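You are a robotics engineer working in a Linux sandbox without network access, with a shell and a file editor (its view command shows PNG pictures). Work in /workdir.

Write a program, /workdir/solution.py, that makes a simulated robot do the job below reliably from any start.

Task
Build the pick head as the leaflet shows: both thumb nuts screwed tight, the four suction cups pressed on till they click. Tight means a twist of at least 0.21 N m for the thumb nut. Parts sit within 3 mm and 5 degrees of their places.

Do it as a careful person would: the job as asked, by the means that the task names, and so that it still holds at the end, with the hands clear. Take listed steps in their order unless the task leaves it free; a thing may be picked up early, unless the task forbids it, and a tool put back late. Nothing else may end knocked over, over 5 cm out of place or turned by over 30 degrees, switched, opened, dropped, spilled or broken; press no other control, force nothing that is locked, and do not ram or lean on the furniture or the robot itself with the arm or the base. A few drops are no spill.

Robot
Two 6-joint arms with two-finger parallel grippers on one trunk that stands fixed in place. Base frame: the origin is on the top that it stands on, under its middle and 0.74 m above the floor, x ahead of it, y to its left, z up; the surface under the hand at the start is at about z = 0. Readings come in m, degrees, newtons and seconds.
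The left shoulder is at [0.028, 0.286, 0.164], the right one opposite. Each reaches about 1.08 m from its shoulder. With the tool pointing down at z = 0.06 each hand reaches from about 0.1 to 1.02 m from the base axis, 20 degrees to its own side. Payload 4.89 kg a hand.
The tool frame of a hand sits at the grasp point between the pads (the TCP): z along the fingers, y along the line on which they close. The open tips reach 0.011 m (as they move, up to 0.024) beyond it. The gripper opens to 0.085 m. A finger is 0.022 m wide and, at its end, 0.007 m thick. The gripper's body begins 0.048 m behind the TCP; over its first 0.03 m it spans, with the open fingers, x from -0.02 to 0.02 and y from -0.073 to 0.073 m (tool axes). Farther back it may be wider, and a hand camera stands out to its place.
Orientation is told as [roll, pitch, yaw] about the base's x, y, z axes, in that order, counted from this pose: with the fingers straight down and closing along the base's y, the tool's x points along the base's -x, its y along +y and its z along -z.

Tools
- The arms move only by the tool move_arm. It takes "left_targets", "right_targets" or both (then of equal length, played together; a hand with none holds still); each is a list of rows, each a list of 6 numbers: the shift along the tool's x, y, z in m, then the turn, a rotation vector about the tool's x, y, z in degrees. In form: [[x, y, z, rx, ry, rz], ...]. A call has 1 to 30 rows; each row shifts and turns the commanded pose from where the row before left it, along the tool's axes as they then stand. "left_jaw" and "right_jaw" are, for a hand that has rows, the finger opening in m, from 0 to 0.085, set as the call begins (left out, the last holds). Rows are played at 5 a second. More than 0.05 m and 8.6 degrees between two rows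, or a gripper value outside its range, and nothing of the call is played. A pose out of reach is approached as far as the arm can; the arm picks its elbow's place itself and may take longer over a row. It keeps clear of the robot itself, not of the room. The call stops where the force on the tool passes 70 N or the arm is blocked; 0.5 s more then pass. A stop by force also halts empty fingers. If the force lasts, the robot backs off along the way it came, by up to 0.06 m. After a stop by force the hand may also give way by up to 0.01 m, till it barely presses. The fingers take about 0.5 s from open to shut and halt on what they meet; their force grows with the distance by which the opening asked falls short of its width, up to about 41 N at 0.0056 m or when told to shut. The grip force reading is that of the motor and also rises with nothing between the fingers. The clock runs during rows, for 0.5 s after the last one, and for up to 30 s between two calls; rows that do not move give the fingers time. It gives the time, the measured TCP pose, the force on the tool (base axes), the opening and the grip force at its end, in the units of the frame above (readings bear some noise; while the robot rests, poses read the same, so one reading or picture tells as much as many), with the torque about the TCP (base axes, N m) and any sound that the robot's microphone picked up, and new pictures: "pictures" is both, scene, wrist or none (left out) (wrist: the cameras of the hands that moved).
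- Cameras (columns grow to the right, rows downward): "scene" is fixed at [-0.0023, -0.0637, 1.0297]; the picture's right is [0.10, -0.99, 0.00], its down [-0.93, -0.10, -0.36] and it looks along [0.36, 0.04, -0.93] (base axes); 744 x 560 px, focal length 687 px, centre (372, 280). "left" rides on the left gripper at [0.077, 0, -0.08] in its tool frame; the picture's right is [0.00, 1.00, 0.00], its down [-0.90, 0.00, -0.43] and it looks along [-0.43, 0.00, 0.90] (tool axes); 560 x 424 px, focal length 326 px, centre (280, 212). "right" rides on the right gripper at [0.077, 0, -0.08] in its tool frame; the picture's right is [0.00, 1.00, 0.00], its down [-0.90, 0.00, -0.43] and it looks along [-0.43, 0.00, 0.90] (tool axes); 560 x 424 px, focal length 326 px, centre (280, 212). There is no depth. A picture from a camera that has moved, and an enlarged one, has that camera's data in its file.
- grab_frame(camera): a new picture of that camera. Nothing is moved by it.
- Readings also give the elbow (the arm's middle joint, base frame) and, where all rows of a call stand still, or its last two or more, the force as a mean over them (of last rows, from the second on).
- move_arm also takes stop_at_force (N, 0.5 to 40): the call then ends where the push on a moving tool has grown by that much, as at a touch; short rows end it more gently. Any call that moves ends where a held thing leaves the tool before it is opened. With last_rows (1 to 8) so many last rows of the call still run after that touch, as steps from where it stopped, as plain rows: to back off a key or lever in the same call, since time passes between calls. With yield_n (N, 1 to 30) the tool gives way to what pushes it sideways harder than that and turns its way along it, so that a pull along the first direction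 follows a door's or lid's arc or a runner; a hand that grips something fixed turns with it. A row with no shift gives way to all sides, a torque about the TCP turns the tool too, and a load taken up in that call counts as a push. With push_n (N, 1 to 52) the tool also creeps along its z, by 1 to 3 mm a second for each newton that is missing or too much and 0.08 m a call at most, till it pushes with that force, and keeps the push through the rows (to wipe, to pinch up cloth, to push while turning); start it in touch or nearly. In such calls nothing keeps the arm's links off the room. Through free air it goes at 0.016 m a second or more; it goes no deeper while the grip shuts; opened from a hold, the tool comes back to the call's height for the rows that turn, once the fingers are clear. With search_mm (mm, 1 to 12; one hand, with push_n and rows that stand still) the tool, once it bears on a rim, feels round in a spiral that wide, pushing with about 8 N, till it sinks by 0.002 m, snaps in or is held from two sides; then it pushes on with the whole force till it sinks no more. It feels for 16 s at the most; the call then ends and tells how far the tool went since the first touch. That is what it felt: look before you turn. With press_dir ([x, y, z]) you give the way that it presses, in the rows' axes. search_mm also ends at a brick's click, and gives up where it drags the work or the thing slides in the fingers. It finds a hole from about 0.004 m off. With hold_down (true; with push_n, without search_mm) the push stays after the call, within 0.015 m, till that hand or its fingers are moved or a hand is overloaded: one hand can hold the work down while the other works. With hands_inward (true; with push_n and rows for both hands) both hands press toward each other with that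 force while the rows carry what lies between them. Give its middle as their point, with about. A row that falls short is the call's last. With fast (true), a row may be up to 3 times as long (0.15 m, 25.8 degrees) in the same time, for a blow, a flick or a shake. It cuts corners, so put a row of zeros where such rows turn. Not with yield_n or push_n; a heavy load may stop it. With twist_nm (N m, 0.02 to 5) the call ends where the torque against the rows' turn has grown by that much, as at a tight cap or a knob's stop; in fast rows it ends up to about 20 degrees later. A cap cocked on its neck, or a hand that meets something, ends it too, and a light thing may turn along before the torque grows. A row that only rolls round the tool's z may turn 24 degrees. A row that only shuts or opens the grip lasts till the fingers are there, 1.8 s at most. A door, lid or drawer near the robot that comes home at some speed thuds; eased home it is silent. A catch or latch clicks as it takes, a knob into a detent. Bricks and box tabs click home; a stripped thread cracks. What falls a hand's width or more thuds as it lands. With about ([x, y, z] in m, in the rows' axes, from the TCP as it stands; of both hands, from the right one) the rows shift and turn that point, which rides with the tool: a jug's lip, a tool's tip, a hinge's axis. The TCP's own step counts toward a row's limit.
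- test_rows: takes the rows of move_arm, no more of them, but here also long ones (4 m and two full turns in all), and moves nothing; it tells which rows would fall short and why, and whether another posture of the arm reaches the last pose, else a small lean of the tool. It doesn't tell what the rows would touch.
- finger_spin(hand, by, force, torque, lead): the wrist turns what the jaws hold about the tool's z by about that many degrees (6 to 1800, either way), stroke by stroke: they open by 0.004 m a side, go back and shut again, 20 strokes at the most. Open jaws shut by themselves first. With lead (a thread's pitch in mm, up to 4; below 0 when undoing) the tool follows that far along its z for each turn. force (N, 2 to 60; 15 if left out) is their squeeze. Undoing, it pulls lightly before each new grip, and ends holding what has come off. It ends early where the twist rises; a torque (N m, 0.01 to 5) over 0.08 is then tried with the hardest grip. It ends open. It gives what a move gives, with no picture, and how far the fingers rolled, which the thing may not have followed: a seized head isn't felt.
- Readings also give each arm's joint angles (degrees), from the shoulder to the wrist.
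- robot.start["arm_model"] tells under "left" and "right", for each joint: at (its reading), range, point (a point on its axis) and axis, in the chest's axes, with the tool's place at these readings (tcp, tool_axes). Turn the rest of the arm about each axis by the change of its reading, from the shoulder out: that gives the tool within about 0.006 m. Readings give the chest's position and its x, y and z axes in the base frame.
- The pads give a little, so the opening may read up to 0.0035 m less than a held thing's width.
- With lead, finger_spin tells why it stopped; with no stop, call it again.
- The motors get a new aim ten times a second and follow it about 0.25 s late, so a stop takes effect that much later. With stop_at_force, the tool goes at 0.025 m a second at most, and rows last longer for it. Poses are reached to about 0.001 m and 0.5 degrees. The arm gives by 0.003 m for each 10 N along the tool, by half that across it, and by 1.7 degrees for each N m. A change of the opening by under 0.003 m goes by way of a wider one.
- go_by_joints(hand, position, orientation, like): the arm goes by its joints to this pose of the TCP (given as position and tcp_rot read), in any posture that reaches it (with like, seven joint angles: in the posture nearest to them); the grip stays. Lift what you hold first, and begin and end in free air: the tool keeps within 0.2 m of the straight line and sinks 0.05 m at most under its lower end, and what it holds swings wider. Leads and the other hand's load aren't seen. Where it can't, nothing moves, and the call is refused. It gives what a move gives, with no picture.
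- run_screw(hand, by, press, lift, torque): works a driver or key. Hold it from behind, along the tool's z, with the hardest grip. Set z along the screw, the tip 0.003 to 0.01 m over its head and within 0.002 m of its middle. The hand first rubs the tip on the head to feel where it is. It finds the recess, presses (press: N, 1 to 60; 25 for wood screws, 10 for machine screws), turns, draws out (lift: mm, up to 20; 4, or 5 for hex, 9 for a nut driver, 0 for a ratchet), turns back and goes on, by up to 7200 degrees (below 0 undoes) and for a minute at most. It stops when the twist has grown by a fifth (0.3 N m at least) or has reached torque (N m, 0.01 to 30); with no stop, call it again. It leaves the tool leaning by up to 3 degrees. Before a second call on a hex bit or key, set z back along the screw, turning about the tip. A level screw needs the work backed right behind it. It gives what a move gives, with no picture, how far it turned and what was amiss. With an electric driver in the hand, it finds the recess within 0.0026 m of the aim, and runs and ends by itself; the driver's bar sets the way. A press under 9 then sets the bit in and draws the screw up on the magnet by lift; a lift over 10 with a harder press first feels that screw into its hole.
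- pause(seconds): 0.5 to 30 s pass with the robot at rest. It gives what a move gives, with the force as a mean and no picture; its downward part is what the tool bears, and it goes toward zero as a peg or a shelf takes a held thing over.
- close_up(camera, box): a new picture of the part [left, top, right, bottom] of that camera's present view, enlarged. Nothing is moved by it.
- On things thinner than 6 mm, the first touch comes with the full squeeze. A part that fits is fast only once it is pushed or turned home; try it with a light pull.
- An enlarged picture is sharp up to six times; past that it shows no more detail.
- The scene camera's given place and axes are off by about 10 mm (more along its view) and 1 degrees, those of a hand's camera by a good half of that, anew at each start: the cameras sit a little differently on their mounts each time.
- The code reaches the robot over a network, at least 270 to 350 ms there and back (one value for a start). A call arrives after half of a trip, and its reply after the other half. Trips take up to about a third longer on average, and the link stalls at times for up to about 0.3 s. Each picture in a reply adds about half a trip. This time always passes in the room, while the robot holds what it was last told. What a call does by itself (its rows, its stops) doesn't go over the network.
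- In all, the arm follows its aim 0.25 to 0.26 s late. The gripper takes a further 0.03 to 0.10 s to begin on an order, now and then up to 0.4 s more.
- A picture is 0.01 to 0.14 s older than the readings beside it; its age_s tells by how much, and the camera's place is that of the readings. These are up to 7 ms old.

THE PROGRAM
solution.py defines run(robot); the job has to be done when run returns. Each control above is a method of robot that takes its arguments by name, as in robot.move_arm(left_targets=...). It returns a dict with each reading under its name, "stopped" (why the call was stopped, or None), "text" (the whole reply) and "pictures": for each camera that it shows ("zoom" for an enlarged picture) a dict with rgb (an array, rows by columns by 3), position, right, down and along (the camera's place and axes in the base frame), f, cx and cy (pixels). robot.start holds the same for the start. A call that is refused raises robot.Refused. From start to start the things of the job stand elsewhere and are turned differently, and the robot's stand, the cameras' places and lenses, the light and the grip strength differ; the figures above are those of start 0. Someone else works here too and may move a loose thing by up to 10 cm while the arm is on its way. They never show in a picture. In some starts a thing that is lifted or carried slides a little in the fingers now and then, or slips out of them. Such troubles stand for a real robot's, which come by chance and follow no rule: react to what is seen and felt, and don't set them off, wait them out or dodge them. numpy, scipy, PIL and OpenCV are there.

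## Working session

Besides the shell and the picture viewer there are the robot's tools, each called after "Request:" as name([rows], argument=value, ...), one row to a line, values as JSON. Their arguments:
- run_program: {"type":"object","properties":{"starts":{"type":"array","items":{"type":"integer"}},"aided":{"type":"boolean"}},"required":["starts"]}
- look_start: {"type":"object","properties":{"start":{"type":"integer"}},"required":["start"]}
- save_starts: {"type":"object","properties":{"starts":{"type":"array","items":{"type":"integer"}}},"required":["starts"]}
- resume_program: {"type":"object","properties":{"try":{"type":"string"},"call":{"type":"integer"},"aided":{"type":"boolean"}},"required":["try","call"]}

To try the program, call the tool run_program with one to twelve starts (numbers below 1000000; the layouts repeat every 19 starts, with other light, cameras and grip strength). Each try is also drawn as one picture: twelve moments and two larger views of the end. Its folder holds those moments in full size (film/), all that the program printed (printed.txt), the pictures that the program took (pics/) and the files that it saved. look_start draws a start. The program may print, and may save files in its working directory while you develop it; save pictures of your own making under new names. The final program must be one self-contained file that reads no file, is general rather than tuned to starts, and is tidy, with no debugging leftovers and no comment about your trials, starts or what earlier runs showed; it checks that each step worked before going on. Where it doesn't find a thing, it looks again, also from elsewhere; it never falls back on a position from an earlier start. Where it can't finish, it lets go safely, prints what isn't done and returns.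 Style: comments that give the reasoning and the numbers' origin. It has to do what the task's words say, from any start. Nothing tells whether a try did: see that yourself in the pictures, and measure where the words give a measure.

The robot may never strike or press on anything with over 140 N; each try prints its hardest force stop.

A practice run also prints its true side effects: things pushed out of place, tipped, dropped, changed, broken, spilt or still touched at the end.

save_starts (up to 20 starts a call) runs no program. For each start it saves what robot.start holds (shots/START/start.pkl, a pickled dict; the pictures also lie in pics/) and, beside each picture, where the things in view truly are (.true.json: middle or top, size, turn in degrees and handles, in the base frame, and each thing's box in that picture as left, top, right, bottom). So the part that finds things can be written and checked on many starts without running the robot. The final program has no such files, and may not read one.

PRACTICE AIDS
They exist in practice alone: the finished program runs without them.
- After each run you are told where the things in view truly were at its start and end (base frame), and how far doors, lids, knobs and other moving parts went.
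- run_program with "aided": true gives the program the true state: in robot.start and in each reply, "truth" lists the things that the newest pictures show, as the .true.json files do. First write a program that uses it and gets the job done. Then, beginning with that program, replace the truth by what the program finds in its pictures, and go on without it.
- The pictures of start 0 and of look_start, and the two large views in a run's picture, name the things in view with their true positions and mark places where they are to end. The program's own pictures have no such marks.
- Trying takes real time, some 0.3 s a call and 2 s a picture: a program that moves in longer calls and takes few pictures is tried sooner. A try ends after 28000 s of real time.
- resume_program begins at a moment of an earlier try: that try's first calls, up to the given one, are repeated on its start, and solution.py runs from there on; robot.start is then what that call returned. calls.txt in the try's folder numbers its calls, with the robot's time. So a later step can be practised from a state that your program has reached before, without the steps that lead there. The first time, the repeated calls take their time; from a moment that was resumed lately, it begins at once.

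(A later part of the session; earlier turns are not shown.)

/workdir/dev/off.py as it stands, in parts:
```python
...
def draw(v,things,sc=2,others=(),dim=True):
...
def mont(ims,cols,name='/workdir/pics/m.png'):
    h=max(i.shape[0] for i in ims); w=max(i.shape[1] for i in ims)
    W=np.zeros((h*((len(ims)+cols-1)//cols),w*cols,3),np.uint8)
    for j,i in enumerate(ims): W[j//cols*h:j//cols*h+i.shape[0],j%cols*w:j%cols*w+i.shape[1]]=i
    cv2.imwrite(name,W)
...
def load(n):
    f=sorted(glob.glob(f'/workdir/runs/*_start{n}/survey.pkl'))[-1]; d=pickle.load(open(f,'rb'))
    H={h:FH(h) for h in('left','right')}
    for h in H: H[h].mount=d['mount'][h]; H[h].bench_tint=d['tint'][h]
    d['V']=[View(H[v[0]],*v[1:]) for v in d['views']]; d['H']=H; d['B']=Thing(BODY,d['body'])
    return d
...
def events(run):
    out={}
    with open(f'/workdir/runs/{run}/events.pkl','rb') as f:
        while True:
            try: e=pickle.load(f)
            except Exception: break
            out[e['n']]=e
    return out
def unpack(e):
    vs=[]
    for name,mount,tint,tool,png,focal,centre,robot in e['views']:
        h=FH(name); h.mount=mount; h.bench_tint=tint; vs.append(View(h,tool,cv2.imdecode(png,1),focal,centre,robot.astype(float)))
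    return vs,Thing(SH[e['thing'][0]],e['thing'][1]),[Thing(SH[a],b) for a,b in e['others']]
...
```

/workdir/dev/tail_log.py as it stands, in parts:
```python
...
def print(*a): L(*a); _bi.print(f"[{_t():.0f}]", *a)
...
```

```bash
cd /workdir && cat src/90_job.py; cat dev/tail_log.py dev/tail_break.py; cat dev/off.py; cat dev/ev.py; ls runs | tail -20
```

```text
# -------------------------------------------------------------------- the job

TIGHT = 0.32  # N m: half as much again as the task's 0.21, as the torque reading is noisy by 0.03
PITCH = 1.25  # mm: the studs are M8
NUT_DOWN = 0.057  # a tight nut's bottom lies on the keeper plate
PUSH = 12  # newtons: twice what a cup takes to click
PATIENCE = 10  # setbacks that one step of the leaflet may have


class Job:
    def __init__(self, robot):
        readings = dict(robot.start)
        self.robot = robot
        self.bench = Bench([Linkage(name, robot.start).base for name in ("left", "right")])
        self.hands = left, right = [Hand(name, robot, readings, self.bench) for name in ("left", "right")]
        left.other, right.other = right, left
        self.lookout = Lookout(self.hands, self.bench)
        self.hand, self.spot = left, None  # the hand that works, and where
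        self.tries = 0  # at fitting the part that it holds

    def build(self):
        for hand in self.hands:
            hand.rise(0.09)  # above all that stands on the bench, which isn't known yet
        for hand in self.hands:
            hand.follow(hand.rows_between(hand.joints, PARKED))
        self.lookout.survey()
        for step in STEPS:
            self.persist(functools.partial(self.bench.free_seats, step), functools.partial(self.advance, step))
            if step.shape is NUT:
                self.persist(self.slack_nuts, self.tighten)

    def persist(self, remaining, attempt):
        """Repeats the attempt while something remains to be done, taking stock after each setback."""
        shaken = False
        for _ in range(len(remaining()) + PATIENCE):
            try:
                if shaken:
                    self.recover()
                    shaken = False
                if remaining():
                    attempt()
                if not remaining():
                    return
            except Setback as why:
                print(f"setback: {why}")
                shaken = True
        raise GiveUp("too many setbacks")

    def recover(self):
        """Gets the hand clear and, if it is empty, looks at what has changed."""
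        hand = self.hand
        if hand.load and not hand.grips(hand.load.shape):
            self.spot, hand.load = hand.held.middle, None
        clear = shifted(hand.aim, np.clip(0.15 - hand.aim[2, 3], 0, HOVER) * UP)
        if hand.load and hand.feel(clear):  # it is stuck, and pulling harder would lift the body
            self.spot, hand.load = hand.held.middle, None
        if not hand.load:
            hand.set_jaw(min(hand.opening + 0.008, WIDE_OPEN))
            hand.move(clear)
            self.lookout.review(self.spot)

    def seats(self, step):
        """The poses in which the step's parts are still to be let go."""
        return [self.bench.body.pose @ shifted(seat, step.short * UP) for seat in self.bench.free_seats(step)]

    def advance(self, step):
        """Brings one part to its seat or, if no grip serves for that, to a place where one will."""
        if not self.hand.load:
            self.pick(*self.choose(step))
        self.tries += 1
        if self.hand.load.shape is not step.shape or self.tries > 3 or not self.insert(step):
            self.set_down()

    def choose(self, step):
        """The next part to pick up, the poses where it may go, and the stance for picking it up."""
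        bench = self.bench
        for slant in (0, 25, 45):
            if not any(part.shape is step.shape for part in bench.loose):
                self.lookout.search_all(slant)
        # What lies on the body goes first. Upright parts go before the odd ones, which need more room.
        parts = [part for part in bench.loose if bench.is_on_body(part)]
        parts = parts or sorted((part for part in bench.loose if part.shape is step.shape), key=lambda part: (
            angle(part.axis, UP) > 10, math.dist(part.middle, self.hand.pose[:3, 3])))
        if not parts:
            if bench.free_seats(step):
                raise GiveUp(f"no {step.shape.name} is to be found")
            raise Setback(f"a {step.shape.name} was in place already")
        self.spot, shape = parts[0].middle, parts[0].shape
        for targets in (self.seats(step) * (shape is step.shape), *resting_places(bench, shape, self.spot)):
            for part in parts:
                if targets and part.shape is shape and (stance := plan_pick(self.hands, part, targets)):
                    return part, targets, stance
        raise Setback(f"there is no room to grip a {shape.name}")

    def pick(self, part, targets, stance):
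        bench, name = self.bench, part.shape.name
        hand = self.hand = stance.hand
        self.spot, self.tries = part.middle, 0
        hand.travel(stance.hover, WIDE_OPEN, STILL)
        view = hand.look()
        zoom, others = [hand.zoom(view, part.middle, part.shape.radius + 0.012)], bench.things(but=part)
        if not confirm(part, zoom, others):
            bench.loose.remove(part)
            raise Setback(f"a {name} isn't where it was")
        if part.shape in SMALL:  # from afar, some look much the same either way up
            part.pose = likeliest([part, fit(part.flipped(), zoom, STANDING, others)], zoom, others)[1].pose
        for other in bench.loose:
            if other is not part and other.distance(part.middle) < 0.05:
                confirm(other, [view], bench.things(but=other))
        stance = plan_pick([hand], part, targets)
        if stance is None:
            raise Setback(f"the {name} needs another grip")
        hand.travel(stance.hover, stance.jaw)
        if hand.feel(stance.pose):
            hand.mishaps.append(hand.joints)
            raise Setback(f"the fingers met something above the {name}")
        hand.set_jaw(0)
        if not hand.grips(part.shape):
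            hand.mishaps.append(hand.joints)
            raise Setback(f"the fingers didn't get the {name}")
        bench.loose.remove(part)
        # The pads centre the part and square it to themselves.
        seen = min(np.linalg.inv(hand.pose) @ spun(part.shape, [part.pose]), key=lambda pose: -pose[1, 1])
        hand.load = Thing(part.shape, frame(align(seen[:3, 1], Y) @ seen[:3, :3], seen[:3, 3] * [1, 0, 1]))
        hand.rise(HOVER)

    def approach(self, targets, on_body=False):
        """Carries the part to above the best of targets(), measures it there and returns the stance, or None."""
        hand = self.hand
        stance = plan_place(hand, targets())
        for _ in range(4):
            if stance is None:
                break
            self.spot = (stance.pose @ hand.load.pose)[:3, 3]
            hand.travel(stance.hover, rest=STILL)
            view = hand.look()
            hand.measure_load(view)
            if on_body and not self.lookout.track_body([view], [hand.held]):
                self.lookout.refind_body()
                on_body = False
            stance = plan_place(hand, targets())
            if stance and len(straight(hand.aim, stance.hover, 0.02)) == 1:
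                break
        return stance

    def insert(self, step):
        """Fits the held part; tells whether there was a way to try it."""
        hand, name = self.hand, step.shape.name
        stance = self.approach(functools.partial(self.seats, step), on_body=True)
        if stance is None:
            return False
        depth = step.entry - step.home - step.short
        hand.move(shifted(stance.pose, (depth + 0.005) * UP), rest=1)
        hand.clicked = False

        def is_in():
            if not hand.grips(step.shape):
                raise Setback(f"the {name} has left the fingers")
            return hand.clicked if step.shape is CUP else hand.pose[2, 3] < stance.pose[2, 3] + depth / 3

        # A firmer push lets the chamfers guide the part; only if it stands on the rim is the hole felt for.
        hand.feel(stance.pose)
        if not is_in():
            hand.feel(stance.pose, force=PUSH)
        if not is_in():
            hand.press(PUSH, search_mm=3)
        if not is_in():
            raise Setback(f"the {name} didn't go in")
        part = Thing(step.shape, shifted(stance.pose @ hand.load.pose, -step.short * UP))
        self.release(stance)
        self.check_seat(part)
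        return True

    def release(self, stance):
        self.hand.load = None
        self.hand.set_jaw(stance.jaw)
        self.hand.rise(HOVER)

    def sight_on_body(self, part):
        """From above the part: how high it sits on the body, as a fitted copy, or None if it doesn't show."""
        hand = self.hand
        hand.play([], WIDE_OPEN, STILL)
        view, before = hand.look(), self.bench.body.pose
        self.lookout.track_body([view], [part])
        part.pose = self.bench.body.pose @ np.linalg.inv(before) @ part.pose
        zoom, known = [hand.zoom(view, part.middle, part.shape.radius + 0.012)], self.bench.things()
        tie = spread((0.0003, 0.0003, 0.004), 0.5)
        like, seen = likeliest([fit(Thing(part.shape, shifted(part.pose, z * UP)), zoom, tie, known)
                                for z in (0, 0.004, 0.008)], zoom, known)
        return seen if like > FAINT else None

    def check_seat(self, part):
        """Looks whether the part has gone home and notes it; in doubt, from two more sides."""
        bench = self.bench
        fitted = len(bench.fitted)
        if seen := self.sight_on_body(part):
            bench.record(seen)
        if len(bench.fitted) == fitted:
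            bench.loose = [other for other in bench.loose if other is not seen]
            self.lookout.examine(part.middle, [part.shape], [part])
        if len(bench.fitted) == fitted:
            raise Setback(f"the {part.shape.name} doesn't look seated")

    def set_down(self):
        hand, shape = self.hand, self.hand.load.shape
        for targets in resting_places(self.bench, shape, hand.pose[:3, 3]):
            if stance := self.approach(targets.copy):
                hand.feel(stance.pose)
                part = hand.held
                self.release(stance)
                self.lookout.examine(part.middle, [shape], [part])
                return
        raise GiveUp(f"there is no room to set the {shape.name} down")

    def slack_nuts(self):
        return [part for part in self.bench.fitted if part.shape is NUT and part.pose[2, 3] > NUT_DOWN]

    def tighten(self):
        """Screws one nut down until the wrist feels the torque, and looks whether it lies on the plate."""
        nut, body, width = self.slack_nuts()[0], self.bench.body, STEP_OF[NUT].width
        # The tips end with the knurl, 4 mm above the nut's bottom, so that they never rub on the plate.
        grip = frame(FINGERS_DOWN, (0, 0, 0.004 + tip_reach(width)))
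        grips_, options = spun(NUT, [nut.pose]) @ grip, []
        for hand in self.hands:
            q, able = hand.linkage.inverse(body.pose @ grips_)
            own_gap, _ = hand.gaps(q, WIDE_OPEN)
            cost = hand.effort(q) + hand.wariness(q) + 3 * abs(q[:, 5]) + 500 * max(SELF_GAP - own_gap.min(), 0)
            options += [(cost[i], hand, grips_[i]) for i in np.flatnonzero(able)]
        if not options:
            raise GiveUp("a thumb nut is out of reach")
        _, hand, grip = min(options, key=first)
        self.hand, self.spot = hand, carry(body.pose, nut.middle)
        hand.travel(shifted(body.pose @ grip, HOVER * UP), WIDE_OPEN, STILL)
        if not self.lookout.track_body([hand.look()]):
            raise Setback("the body isn't where it was")
        hand.move(shifted(body.pose @ grip, 0.02 * UP), jaw_for(width, 0.002), rest=1)
        if hand.feel(body.pose @ grip):
            raise Setback("the fingers met something above the nut")
        for _ in range(4):
            reply = hand.heed(self.robot.finger_spin(hand=hand.name, by=1800, lead=PITCH, torque=TIGHT))
            if reply["stopped"]:
                break
        hand.rise(HOVER)
        seen = self.sight_on_body(Thing(NUT, body.pose @ frame(place=(nut.pose[0, 3], 0, NUT_DOWN))))
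        if "torque asked for" not in str(reply["stopped"]) or seen and seen.pose[2, 3] > NUT_DOWN + 0.003:
            raise Setback("the nut didn't come tight")
        nut.pose[2, 3] = NUT_DOWN

    def finish(self):
        for hand in self.hands:
            hand.park()


def run(robot):
    job = Job(robot)
    try:
        job.build()
    except (GiveUp, Setback, robot.Refused) as why:
        print(f"stopped: {why}")
    job.finish()


# ---- dev only
import pickle as _pk, time as _tm, traceback as _tb, builtins as _bi
_log = open('log.txt', 'w', buffering=1); _ev = open('events.pkl', 'wb'); _S = {'n': 0, 'job': None, 'calls': 0}
def _t(): return _S['job'].hands[0].readings['time_s'] if _S['job'] else 0
def L(*a): _bi.print(f"[{_t():6.1f} c{_S['calls']}]", *a, file=_log)
def print(*a): L(*a); _bi.print(f"[{_t():.0f}]", *a)
def _pp(t): return f"{t.shape.name.split()[-1]} {(t.middle*1000).round(1)} t{angle(t.axis,UP):.1f}"
def _ev_save(tag, views, thing, others, start=None):
    _S['n'] += 1
    _pk.dump(dict(n=_S['n'], tag=tag, t=_t(), views=[(v.hand.name, v.hand.mount, v.hand.bench_tint, v.tool, cv2.imencode('.png', v.rgb)[1], v.focal, v.centre, v.robot.astype(np.float32)) for v in views],
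                  thing=(thing.shape.name, thing.pose), start=start, others=[(o.shape.name, o.pose) for o in others]), _ev); _ev.flush()
    return _S['n']
_fit = fit
def fit(thing, views, tie, others=(), *g, **k):
    r = _fit(thing, views, tie, others, *g, **k)
    who = _tb.extract_stack(limit=4); names = [f.name for f in who]
    if 'among' not in names[-3:] and 'sight_body' not in names and not (names[-2] in ('pick',) and r.axis[2] < -.9 and likeness(r, views, others) < .4) and not (names[-2] == 'sight_on_body' and _S.setdefault('k', [0]).append(0) is None and len(_S['k']) % 3 != 2):
        d = difference(r.pose, thing.pose); tag = '/'.join(names[-3:-1])
        L(f"  #{_ev_save(tag, views, r, others, thing.pose)} {tag} {_pp(r)} d{(d[:3]*1000).round(1)} {np.degrees(d[3:]).round(1)} L{likeness(r, views, others):.2f}")
    return r
_among = Finder.among
def among(self, guesses, moves, tie, count=2):
    like, r = _among(self, guesses, moves, tie, count); who = _tb.extract_stack(limit=2)[0].name
    if who == 'measure_load':
        g = guesses[len(guesses) // 2]; L(f"      guess {len(guesses)} d{((r.middle - g.middle) * 1000).round(1)} t{angle(r.axis, g.axis):.1f} L{like:.2f}")
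    elif who == 'anyhow':
        L(f"  #{_ev_save('search', self.views, r, self.others, r.middle)} search {_pp(r)} L{like:.2f}")
    elif like > .45: L(f"  spot {_pp(r)} L{like:.2f}")
    return like, r
Finder.among = among
np.set_printoptions(suppress=True)
def _wrap(cls, name):
    f = getattr(cls, name)
    def g(self, *a, **k):
        def s(x):
            if isinstance(x, Thing): return _pp(x)
            if isinstance(x, Stance): return f"{x.hand.name} {(x.pose[:3,3]*1000).round()} lean{angle(-x.pose[:3,2],UP):.0f} jaw{x.jaw*1000:.0f} f{x.flaw:.0f}"
            if isinstance(x, np.ndarray) and x.shape == (3,): return str((x*1000).round())
            return ''
        L(name, *filter(None, map(s, a))); return f(self, *a, **k)
    setattr(cls, name, g)
for _n in ('pick', 'insert', 'set_down', 'tighten', 'recover', 'finish', 'release'): _wrap(Job, _n)
for _n in ('examine', 'review', 'search_all', 'survey', 'spot_parts', 'refind_body'): _wrap(Lookout, _n)
class _R:
    def __init__(s, r): s.r = r; s.Refused = r.Refused; s.start = r.start
    def __getattr__(s, k):
        f = getattr(s.r, k)
        def g(**a):
            rep = f(**a); _S['calls'] += 1
            if k in ('move_arm', 'finger_spin', 'pause'):
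                h = a.get('hand') or ('left' if 'left_targets' in a else 'right')
                keep = [x[:160] for x in rep['text'].split('\n') if not x.startswith(('left_', 'right_', 'chest', 'time_s', 'truth', 'left joints', 'right joints'))]
                o = {q: v for q, v in a.items() if 'targets' not in q and q not in ('press_dir', 'hand')}
                if keep or set(o) - {h + '_jaw'} or o.get(h + '_jaw') == 0:
                    L(f"    {k} {h[0]} {o} at {(np.array(rep[h+'_position'])*1000).round(1)} {rep[h+'_tcp_rot']} op{rep[h+'_opening']*1000:.1f} F{rep[h+'_wrist_force']} T{rep[h+'_wrist_torque'][2]}", *keep)
            return rep
        return g
_init = Job.__init__
def _i(self, robot): _init(self, robot); _S['job'] = self
Job.__init__ = _i
_run = run
def run(robot):
    t0 = _tm.time()
    try: _run(_R(robot))
    except Exception: print(_tb.format_exc()[-900:])
    J = _S['job']; print('fitted', len(J.bench.fitted), 'real', round(_tm.time() - t0), 'cpu', round(_tm.process_time()), 'calls', _S['calls'])
_tighten = Job.tighten
def _tt(self):
    nut = self.slack_nuts()[0]; _tighten(self); h = self.hand
    if self.slack_nuts(): return
    g = h.aim.copy(); g[:3, 3] = carry(self.bench.body.pose @ nut.pose, UP * (0.004 + tip_reach(.0276)))
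    h.move(shifted(g, .02 * UP), .036, rest=1); h.feel(g); h.set_jaw(0)
    for sign, n in ((1, 3), (-1, 14)):
        out = []
        for i in range(n):
            r = h.play([h.aim @ frame(turn(UP, sign * (1.0 if i < 8 else 3)))], rest=4, twist_nm=.4); out.append((round(h.reading('tcp_rot')[2], 1), h.reading('wrist_torque')[2]))
        print('twist', sign, *out)
    h.set_jaw(.04); h.rise(HOVER); raise GiveUp('dev')
Job.tighten = _tt
"""offline helpers"""
import sys,glob,pickle,time,types
import numpy as np, cv2
src=''.join(open(f).read() for f in sorted(glob.glob('/workdir/src/*.py')))
S=types.ModuleType('S'); sys.modules['S']=S; exec(compile(src,'solution_src','exec'),S.__dict__); open('/tmp/solution_src','w').write(src)
from S import *
np.set_printoptions(precision=4,suppress=True,linewidth=190)
class FH:
    def __init__(s,name): s.name=name; s.mount=CAMERA.copy(); s.bench_tint=0.4
def oldview(f,hands,r=None,mask=True):
    d=pickle.load(open(f,'rb')); k=list(d['pictures'])[0]; p=d['pictures'][k]
    if r: d=pickle.load(open(r[1],'rb')); k=r[0]
    tool=frame(tool_axes(*d[k+'_tcp_rot']),d[k+'_position'])
    sp=carry_spheres(tool,hand_spheres(round(d[k+'_opening'],3))) if mask else np.zeros((0,4))
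    return View(hands[k],tool,cv2.GaussianBlur(p['rgb'],(0,0),0.7),p['f'],np.array([p['cx'],p['cy']])-.5,sp)
def draw(v,things,sc=2,others=(),dim=True):
    im=v.rgb.copy()
    if dim: im[~v.clear]=im[~v.clear]//2+60
    im=cv2.resize(im,None,fx=sc,fy=sc,interpolation=cv2.INTER_CUBIC)[...,::-1].copy()
    for t in things:
        if t.shape.marks is None and not isinstance(t.shape,Turned): continue
        for u in v.project(carry(t.pose,v.marks(t,[o for o in others if o is not t])[:,0])):
            cv2.circle(im,tuple(np.round((u+.5)*sc-.5).astype(int)),1 if sc>1 else 0,(0,255,0),-1)
    return im
def mont(ims,cols,name='/workdir/pics/m.png'):
    h=max(i.shape[0] for i in ims); w=max(i.shape[1] for i in ims)
    W=np.zeros((h*((len(ims)+cols-1)//cols),w*cols,3),np.uint8)
    for j,i in enumerate(ims): W[j//cols*h:j//cols*h+i.shape[0],j%cols*w:j%cols*w+i.shape[1]]=i
    cv2.imwrite(name,W)
def pp(t): return f"{t.shape.name:13s} {(t.middle*1000).round(1)} tilt {angle(t.axis,UP):.1f} yaw {np.degrees(np.arctan2(t.pose[1,0],t.pose[0,0])):.2f}"
def load(n):
    f=sorted(glob.glob(f'/workdir/runs/*_start{n}/survey.pkl'))[-1]; d=pickle.load(open(f,'rb'))
    H={h:FH(h) for h in('left','right')}
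    for h in H: H[h].mount=d['mount'][h]; H[h].bench_tint=d['tint'][h]
    d['V']=[View(H[v[0]],*v[1:]) for v in d['views']]; d['H']=H; d['B']=Thing(BODY,d['body'])
    return d
def heightmap(g,sc=2):
    lv=np.searchsorted(g.LEVELS,g.height-1e-6); im=cv2.applyColorMap((lv*19).astype(np.uint8),cv2.COLORMAP_TURBO); im[g.height==0]=(255,255,255)
    return cv2.resize(im[::-1,::-1],None,fx=sc,fy=sc,interpolation=cv2.INTER_NEAREST)
SH={s.name:s for s in(BODY,RACK,BOARD,REST,PLATE,BUSH,STEM,NUT,CUP)}
FEET=[(0.06,0.42),(0.06,-0.42)]
def fixed(n): return [Thing(SH[a],b) for a,b in pickle.load(open(f'/workdir/dev/fix{n}.pkl','rb'))]
def near_truth(d,p):
    t=min((t for t in d['truth'] if t['name'] in('guide bush','nozzle stem','thumb nut','suction cup')),key=lambda t:math.dist(t['centre'][:2],p[:2])); return t,math.dist(t['centre'][:2],p[:2])
def events(run):
    out={}
    with open(f'/workdir/runs/{run}/events.pkl','rb') as f:
        while True:
            try: e=pickle.load(f)
            except Exception: break
            out[e['n']]=e
    return out
def unpack(e):
    vs=[]
    for name,mount,tint,tool,png,focal,centre,robot in e['views']:
        h=FH(name); h.mount=mount; h.bench_tint=tint; vs.append(View(h,tool,cv2.imdecode(png,1),focal,centre,robot.astype(float)))
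    return vs,Thing(SH[e['thing'][0]],e['thing'][1]),[Thing(SH[a],b) for a,b in e['others']]
def overlay(v,t,others=(),size=400,zoom=1.25,marks=True):
    c=v.project(t.middle); r=zoom*t.shape.radius/v.grain(t.middle); k=size/(2*r)
    A=np.array([[k,0,size/2-k*c[0]],[0,k,size/2-k*c[1]]]); im=cv2.warpAffine(v.rgb[...,::-1],A,(size,size),flags=cv2.INTER_CUBIC)
    if marks:
        for u in v.project(carry(t.pose,v.marks(t,others)[:,0])): cv2.circle(im,tuple(np.round((A@[*u,1])*16).astype(int)),16,(0,255,0),-1,cv2.LINE_AA,4)
    return im
from off import *
ims=[]; size=int(sys.argv[1]); cols=int(sys.argv[2])
for a in sys.argv[3:]:
    if '_' in a: E=events(a); continue
    e=E[int(a.rstrip('r'))]; vs,t,o=unpack(e)
    for v in vs:
        im=overlay(v,t,o,size,marks=a[-1]!='r'); cv2.putText(im,a,(4,16),0,.55,(0,255,255),1); ims.append(im)
mont(ims,cols)
010_start0
010_start1
010_start10
010_start11
010_start16
010_start17
010_start2
010_start3
010_start4
010_start5
010_start7
010_start9
011_start1
011_start10
012_start1
012_start10
013_start1
013_start10
014_start0
014_start10
```

```bash
cd /workdir; cat runs/014_start0/log.txt | tail -60 | cut -c1-220; ls runs/014_start0 runs/014_start10
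```

```text
[ 339.0 c164]   #42 approach/measure_load stem [ 282.  -112.1  117.9] t0.4 d[ 0.  -0.1 -0. ] [ 0.2  0.  -0. ] L0.53
[ 339.0 c164]       guess 1 d[ 0.1 -0.1 -0.2] t0.2 L0.57
[ 339.0 c164]       guess 13 d[-4.8 -5.4 12. ] t29.4 L0.31
[ 339.0 c164]   #43 track_body/confirm body [279.8 -95.2  35.5] t0.0 d[-0.3 -0.4 -0. ] [-0.   0.   0.1] L0.90
[ 341.7 c166]     move_arm r {'stop_at_force': 6} at [ 280.  -113.    80.7] [-0.2, -0.5, 44.8] op12.2 F[3.8, 2.7, 0.5] T-0.03
[ 343.9 c166] release right [ 281. -112.   80.] lean0 jaw24 f0
[ 348.3 c170]   #44 track_body/confirm body [280.  -95.   35.5] t0.0 d[0.2 0.2 0. ] [ 0.  0. -0.] L0.97
[ 348.3 c171]   #45 check_seat/sight_on_body stem [ 279.8 -113.6   48.6] t0.5 d[-0.1 -0.4 -0.6] [ 0.4 -0.3  0. ] L0.76
[ 348.3 c171] pick stem [227.4 289.7  29.3] t0.0 right [227. 290.  55.] lean0 jaw24 f5
[ 353.4 c174]   #46 pick/confirm stem [227.8 289.8  29.3] t0.0 d[ 0.4  0.2 -0. ] [ 0.  -0.  -1.9] L0.63
[ 353.4 c174]   #47 g/pick stem [225.3 289.5  29.3] t180.0 d[-2.4 -0.3  0. ] [-0.   0.   7.1] L0.45
[ 356.1 c176]     move_arm r {'stop_at_force': 6} at [227.6 289.   54.9] [-0.1, 0.2, 5.6] op24.4 F[-0.2, 0.6, -0.2] T0.01
[ 360.3 c177]     move_arm r {'right_jaw': 0.0} at [227.6 288.9  54.9] [-0.1, 0.2, 5.6] op12.1 F[-0.1, -1.1, -0.5] T-0.01
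[ 362.7 c178] insert
[ 366.6 c181]   #48 approach/measure_load stem [ 280.5 -151.1  117.9] t0.3 d[0.1 0.1 0. ] [ 0.2  0.2 -0. ] L0.58
[ 366.6 c181]       guess 1 d[ 0.1 -0.1  0.1] t0.3 L0.57
[ 366.6 c181]       guess 13 d[-6.9 -6.6 10.3] t23.7 L0.26
[ 366.6 c181]   #49 track_body/confirm body [280.2 -95.2  35.5] t0.0 d[ 0.2 -0.3  0. ] [-0.   0.  -0.1] L0.93
[ 369.1 c183]     move_arm r {'stop_at_force': 6} at [ 280.2 -148.7   79.2] [0.0, 0.3, 45.2] op12.1 F[0.7, -0.3, -0.8] T0.0
[ 371.3 c183] release right [ 280. -149.   79.] lean0 jaw24 f0
[ 375.4 c187]   #50 track_body/confirm body [280.2 -95.1  35.5] t0.0 d[0.  0.1 0. ] [-0.  0.  0.] L0.98
[ 375.4 c188]   #51 check_seat/sight_on_body stem [ 279.8 -149.2   49.5] t0.3 d[-0.2  0.1  0.3] [ 0.2 -0.2 -0. ] L0.77
[ 375.4 c188] pick plate [408.9 -23.5  17.9] t0.5 right [409. -24.  32.] lean1 jaw42 f0
[ 379.7 c191]   #52 pick/confirm plate [409.2 -23.4  17.9] t0.5 d[ 0.3  0.1 -0. ] [-0.  -0.   0.1] L0.98
[ 381.8 c193]     move_arm r {'stop_at_force': 6} at [408.2 -23.1  31.2] [0.5, -0.2, 98.5] op42.0 F[-0.2, 0.0, 0.6] T-0.02
[ 386.0 c194]     move_arm r {'right_jaw': 0.0} at [408.1 -23.1  31.4] [0.4, -0.2, 98.8] op29.9 F[0.1, -0.7, 0.7] T-0.04
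[ 388.4 c195] insert
[ 390.4 c198]   #53 approach/measure_load plate [279.5 -93.5 116.2] t0.1 d[ 0.1 -0.  -0. ] [-0.1  0.1  0. ] L0.90
[ 390.4 c198]       guess 1 d[ 0.2 -0.  -0.1] t0.1 L0.89
[ 390.4 c198]       guess 39 d[-0.1 -5.1  4.6] t1.8 L0.78
[ 390.4 c198]   #54 track_body/confirm body [280.1 -95.1  35.5] t0.0 d[-0.1  0.   0. ] [-0. -0.  0.] L0.26
[ 390.4 c198] refind_body
[ 398.0 c202]   #55 refind_body/confirm body [477.3 -41.1  35.5] t0.0 d[ 2.1 -0.9  0. ] [ 0.  -0.  -1.4] L0.11
[ 398.0 c202] setback: the body isn't to be seen
[ 398.0 c202] recover
[ 398.0 c203]     move_arm r {'stop_at_force': 6} at [353.3 -76.1 281.2] [0.1, 0.7, -165.2] op30.3 F[-0.1, 0.0, -1.3] T0.07
[ 399.7 c203] insert
[ 403.7 c206]   #56 approach/measure_load plate [278.5 -94.9 118.2] t0.3 d[-0.1 -0.2 -0.1] [ 0.2 -0.  -0. ] L0.66
[ 403.7 c206]       guess 1 d[ 0.2  0.  -1.9] t0.0 L0.89
[ 403.7 c206]       guess 39 d[ 0.3 -4.8  3.1] t2.5 L0.78
[ 403.7 c206]   #57 track_body/confirm body [280.  -95.1  35.5] t0.0 d[-0.2  0.   0. ] [-0. -0. -0.] L0.30
[ 403.7 c206] refind_body
[ 411.1 c210]   #58 refind_body/confirm body [530.  -44.   35.5] t0.0 d[ 2.3 -1.3 -0. ] [0.  0.  0.4] L0.21
[ 411.1 c210] setback: the body isn't to be seen
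[ 411.1 c210] recover
[ 411.1 c211]     move_arm r {'stop_at_force': 6} at [354.1 -75.1 280.8] [-0.1, 0.4, -165.1] op30.3 F[-0.5, -0.2, -1.9] T0.03
[ 412.8 c211] insert
[ 416.9 c214]   #59 approach/measure_load plate [279.7 -94.2 117.9] t0.3 d[-0.1 -0.1 -0.1] [ 0.  -0.   0.1] L0.38
[ 416.9 c214]       guess 1 d[ 0.   0.  -3.7] t0.1 L0.88
[ 416.9 c214]       guess 39 d[ 0.3 -3.2 -0.3] t1.5 L0.72
[ 416.9 c214]   #60 track_body/confirm body [280.1 -95.1  35.5] t0.0 d[-0.1 -0.   0. ] [-0.  -0.   0.1] L0.31
[ 416.9 c214] refind_body
[ 424.6 c218]   #61 refind_body/confirm body [529.4 -39.6  35.5] t0.0 d[ 1.7  0.6 -0. ] [ 0.   0.  -0.1] L0.21
[ 424.6 c218] setback: the body isn't to be seen
[ 424.6 c218] recover
[ 424.6 c219]     move_arm r {'stop_at_force': 6} at [353.9 -74.6 280.8] [-0.2, 0.9, -165.2] op30.3 F[-0.4, -0.5, -2.1] T0.0
[ 426.3 c219] set_down
[ 426.3 c219] stopped: there is no room to set the keeper plate down
[ 426.3 c219] finish
[ 431.5 c220] fitted 8 real 705 cpu 57 calls 220
runs/014_start0:
calls.txt
events.pkl
film
film.png
log.txt
pics
printed.txt
solution.py

runs/014_start10:
calls.txt
events.pkl
film
film.png
log.txt
pics
printed.txt
solution.py
```

View /workdir/start0/pics/000_scene.png

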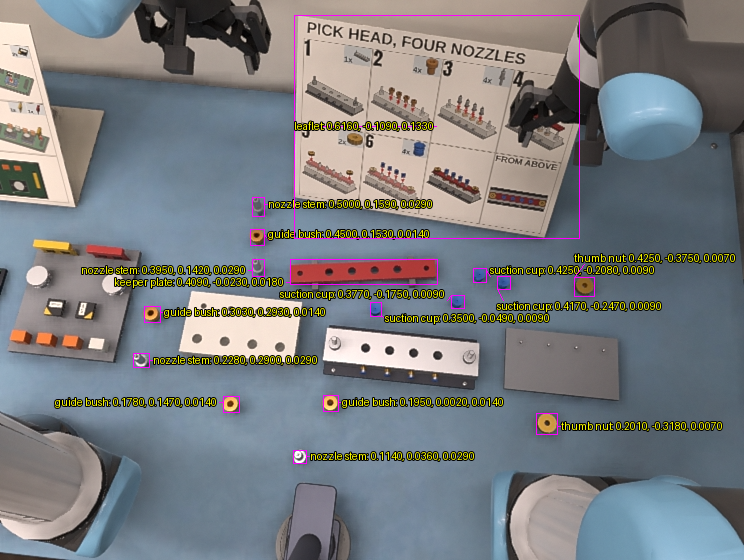

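```bash
cd /workdir/dev && OMP_NUM_THREADS=1 python3 - <<'E'
from off import *
E=events('014_start0'); ims=[]
for n in (52,54,55):
    vs,t,o=unpack(E[n])
    for v in vs: ims.append(draw(v,[t],1,o))
mont(ims,2)
E
cat ../runs/014_start10/log.txt | cut -c1-260 | tail; cat ../runs/014_start10/printed.txt
```

```text
[  11.0 c4] survey
[  72.5 c32]     move_arm r {'right_jaw': 0.085} at [132.7 -82.3 457.8] [2.3, 16.7, 83.0] op85.3 F[0.0, -0.8, -0.2] T0.0 the right forearm leant on something, up to 68 N hardest press of base, trunk or arm so far: 56 N stops so far: 1 stopped in row 30 (right 
[  81.8 c32] stopped: the right arm stopped: stopped in row 30 (right hand): the arm was blocked (forearm on something outside); the commanded pose is now the measured one
[  81.8 c32] finish
[  81.8 c33]     move_arm r {} at [ 241.7 -128.5  852.2] [0.1, -43.1, 35.1] op85.3 F[0.3, 0.6, -0.2] T0.03 hardest press of base, trunk or arm so far: 56 N stops so far: 1
[  84.7 c33] fitted 0 real 105 cpu 7 calls 33
[82] stopped: the right arm stopped: stopped in row 30 (right hand): the arm was blocked (forearm on something outside); the commanded pose is now the measured one
[85] fitted 0 real 105 cpu 7 calls 33
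```

View /workdir/pics/m.png

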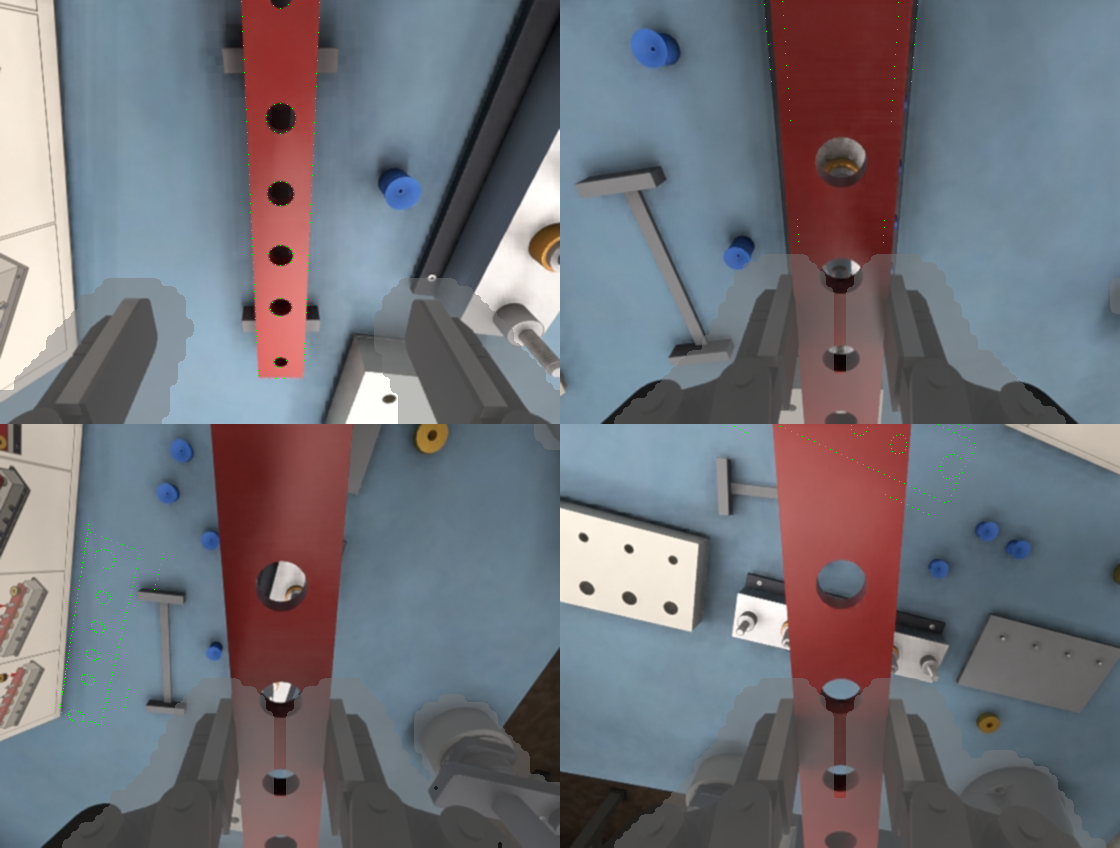

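View /workdir/runs/014_start10/film.png

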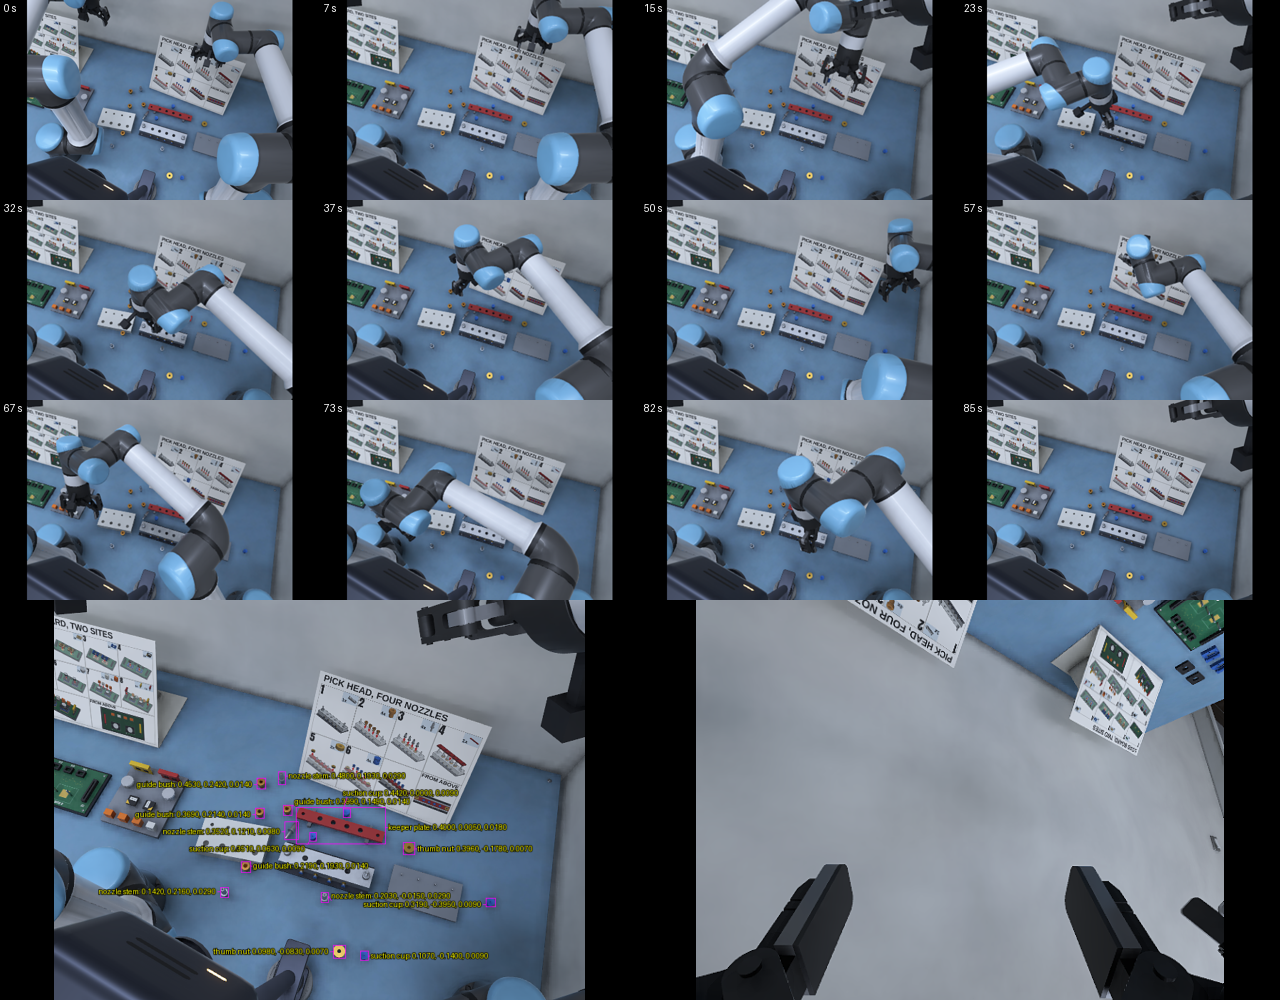

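```bash
cd /workdir && OMP_NUM_THREADS=1 python3 - <<'E'
import json,glob,pickle,numpy as np,cv2
ims=[]
for n in range(19):
    f=glob.glob(f'shots/{n}/pics/*scene.true.json')[0]; T=json.load(open(f)); T=T if isinstance(T,list) else T.get('things',T)
    b=[t for t in T if 'body' in t['name']]
    d=pickle.load(open(f'shots/{n}/start.pkl','rb')); p=d['pictures']['scene']
    # rectify to the bench plane
    x,y=np.meshgrid(np.arange(0.9,-0.1,-0.004),np.arange(0.0,-0.9,-0.004),indexing='ij')
    P=np.dstack([x,y,0*x])-p['position']; z=P@np.array(p['along'])
    u=(P@np.array(p['right']))/z*p['f']+p['cx']; v=(P@np.array(p['down']))/z*p['f']+p['cy']
    im=cv2.remap(p['rgb'][...,::-1].copy(),u.astype('f'),v.astype('f'),1)
    for yy in (-.5,-.6): im[::4,int(-yy/.004)]=(0,0,255)
    cv2.putText(im,str(n),(4,20),0,.7,(0,255,255),2); ims.append(im)
    print(n,[ (t.get('centre'),t.get('yaw',t.get('turn'))) for t in b], d['right_elbow'], np.round(d['arm_model']['right']['point'][0],3))
W=np.vstack([np.hstack((ims+[0*ims[0]]*2)[i*7:i*7+7]) for i in range(3)]); cv2.imwrite('pics/m.png',W)
E
```

```text
0 [] [0.0123, -0.4138, 0.5846] [ 0.06 -0.42  0.  ]
1 [] [0.153, -0.3739, 0.5773] [ 0.06 -0.42  0.  ]
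2 [] [0.0667, -0.4102, 0.5854] [ 0.06 -0.42  0.  ]
3 [] [0.1374, -0.3874, 0.5806] [ 0.06 -0.42  0.  ]
4 [([0.23, 0.005, 0.035], -90.0)] [0.146, -0.351, 0.5754] [ 0.06 -0.42  0.  ]
5 [] [0.1091, -0.1639, 0.5002] [ 0.06 -0.42  0.  ]
6 [] [-0.0477, -0.3984, 0.5745] [ 0.06 -0.42  0.  ]
7 [] [0.1525, -0.3937, 0.5772] [ 0.06 -0.42  0.  ]
8 [] [0.1342, -0.417, 0.5816] [ 0.06 -0.42  0.  ]
9 [] [0.0399, -0.3423, 0.5836] [ 0.06 -0.42  0.  ]
10 [] [0.1347, -0.3842, 0.582] [ 0.06 -0.42  0.  ]
11 [] [0.1458, -0.3958, 0.5769] [ 0.06 -0.42  0.  ]
12 [] [0.0178, -0.4153, 0.5872] [ 0.06 -0.42  0.  ]
13 [] [0.1615, -0.364, 0.5742] [ 0.06 -0.42  0.  ]
14 [] [0.0552, -0.4163, 0.5899] [ 0.06 -0.42  0.  ]
15 [] [0.0581, -0.4158, 0.5882] [ 0.06 -0.42  0.  ]
16 [] [0.1356, -0.3601, 0.5785] [ 0.06 -0.42  0.  ]
17 [] [0.1377, -0.3598, 0.5814] [ 0.06 -0.42  0.  ]
18 [] [-0.0646, -0.3906, 0.5711] [ 0.06 -0.42  0.  ]
```

View /workdir/pics/m.png

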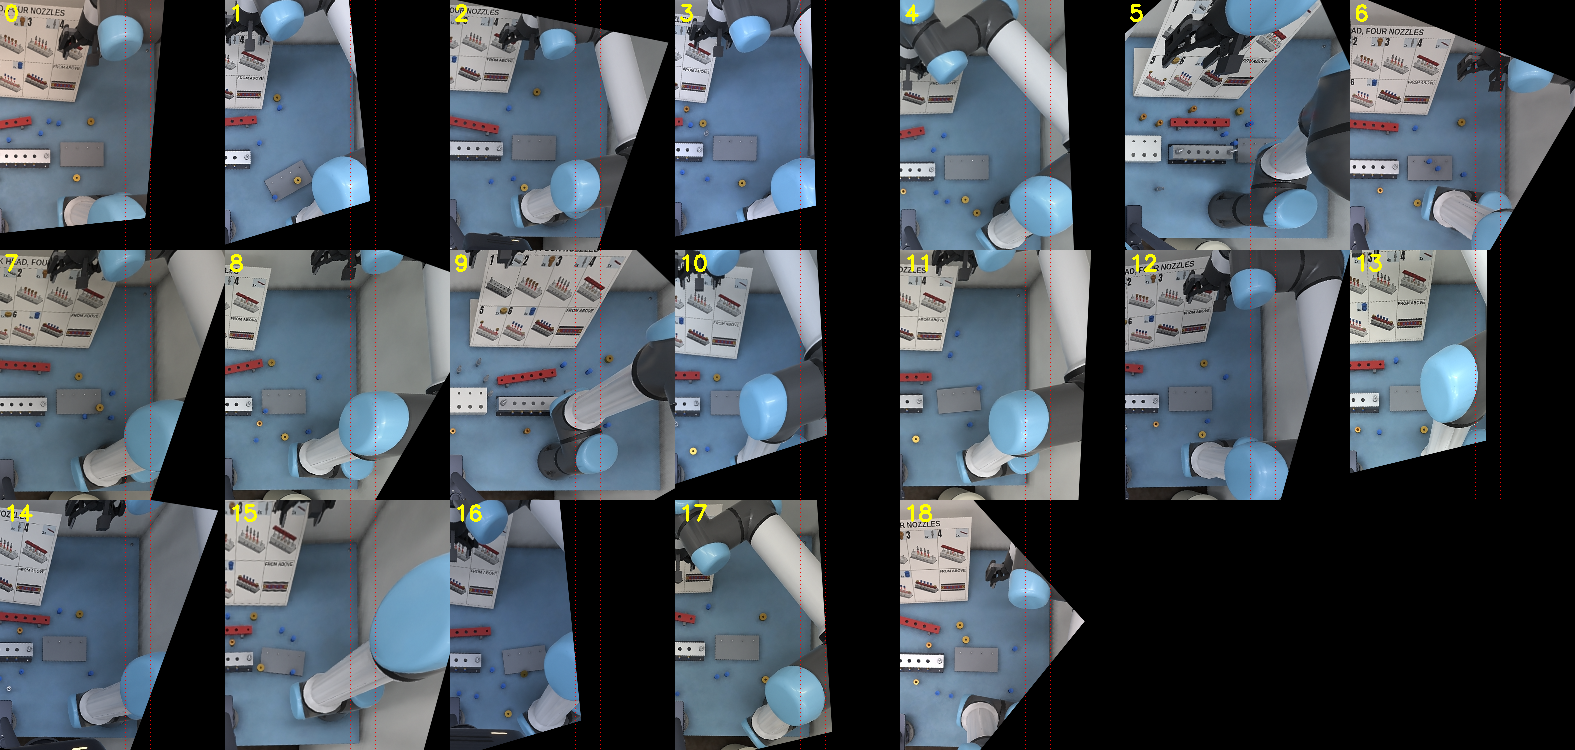

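```bash
cd /workdir && cat truth.py | head -30; python3 truth.py 2>/dev/null | grep -i -E "body|^[0-9]+|start" | cut -c1-150 | head -60
```

```text
import json,glob,pickle
import numpy as np
def things(i):
    out=[]
    for c in ['scene','left','right']:
        for t in json.load(open(f'shots/{i}/pics/000_{c}.true.json'))['things']:
            if not any(o['name']==t['name'] and o['centre']==t['centre'] for o in out): out.append(t)
    return out
if __name__=='__main__':
  for i in range(19):
    d=pickle.load(open(f'shots/{i}/start.pkl','rb'))
    p=d['pictures']['scene']
    print('==',i,'cam',np.round(p['position'],2),np.round(p['along'],2),p['f'],p['rgb'].shape,'L',d['left_position'],d['left_tcp_rot'],'R',d['right_position'],d['right_tcp_rot'],'chest',d['chest position'], d['pictures']['left']['f'],d['pictures']['right']['f'])
    print('  base',d['arm_model']['left']['point'][0],d['arm_model']['right']['point'][0])
    T=things(i)
    for n in sorted(set(t['name'] for t in T)):
        print('  ',n,[(*t['centre'],)+((t['yaw'],) if n in('keeper plate','leaflet') else ())+(('tilt',t['tilt'],) if t['tilt'] else ()) for t in T if t['name']==n])
   pick head body [(0.23, 0.005, 0.035)]
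```

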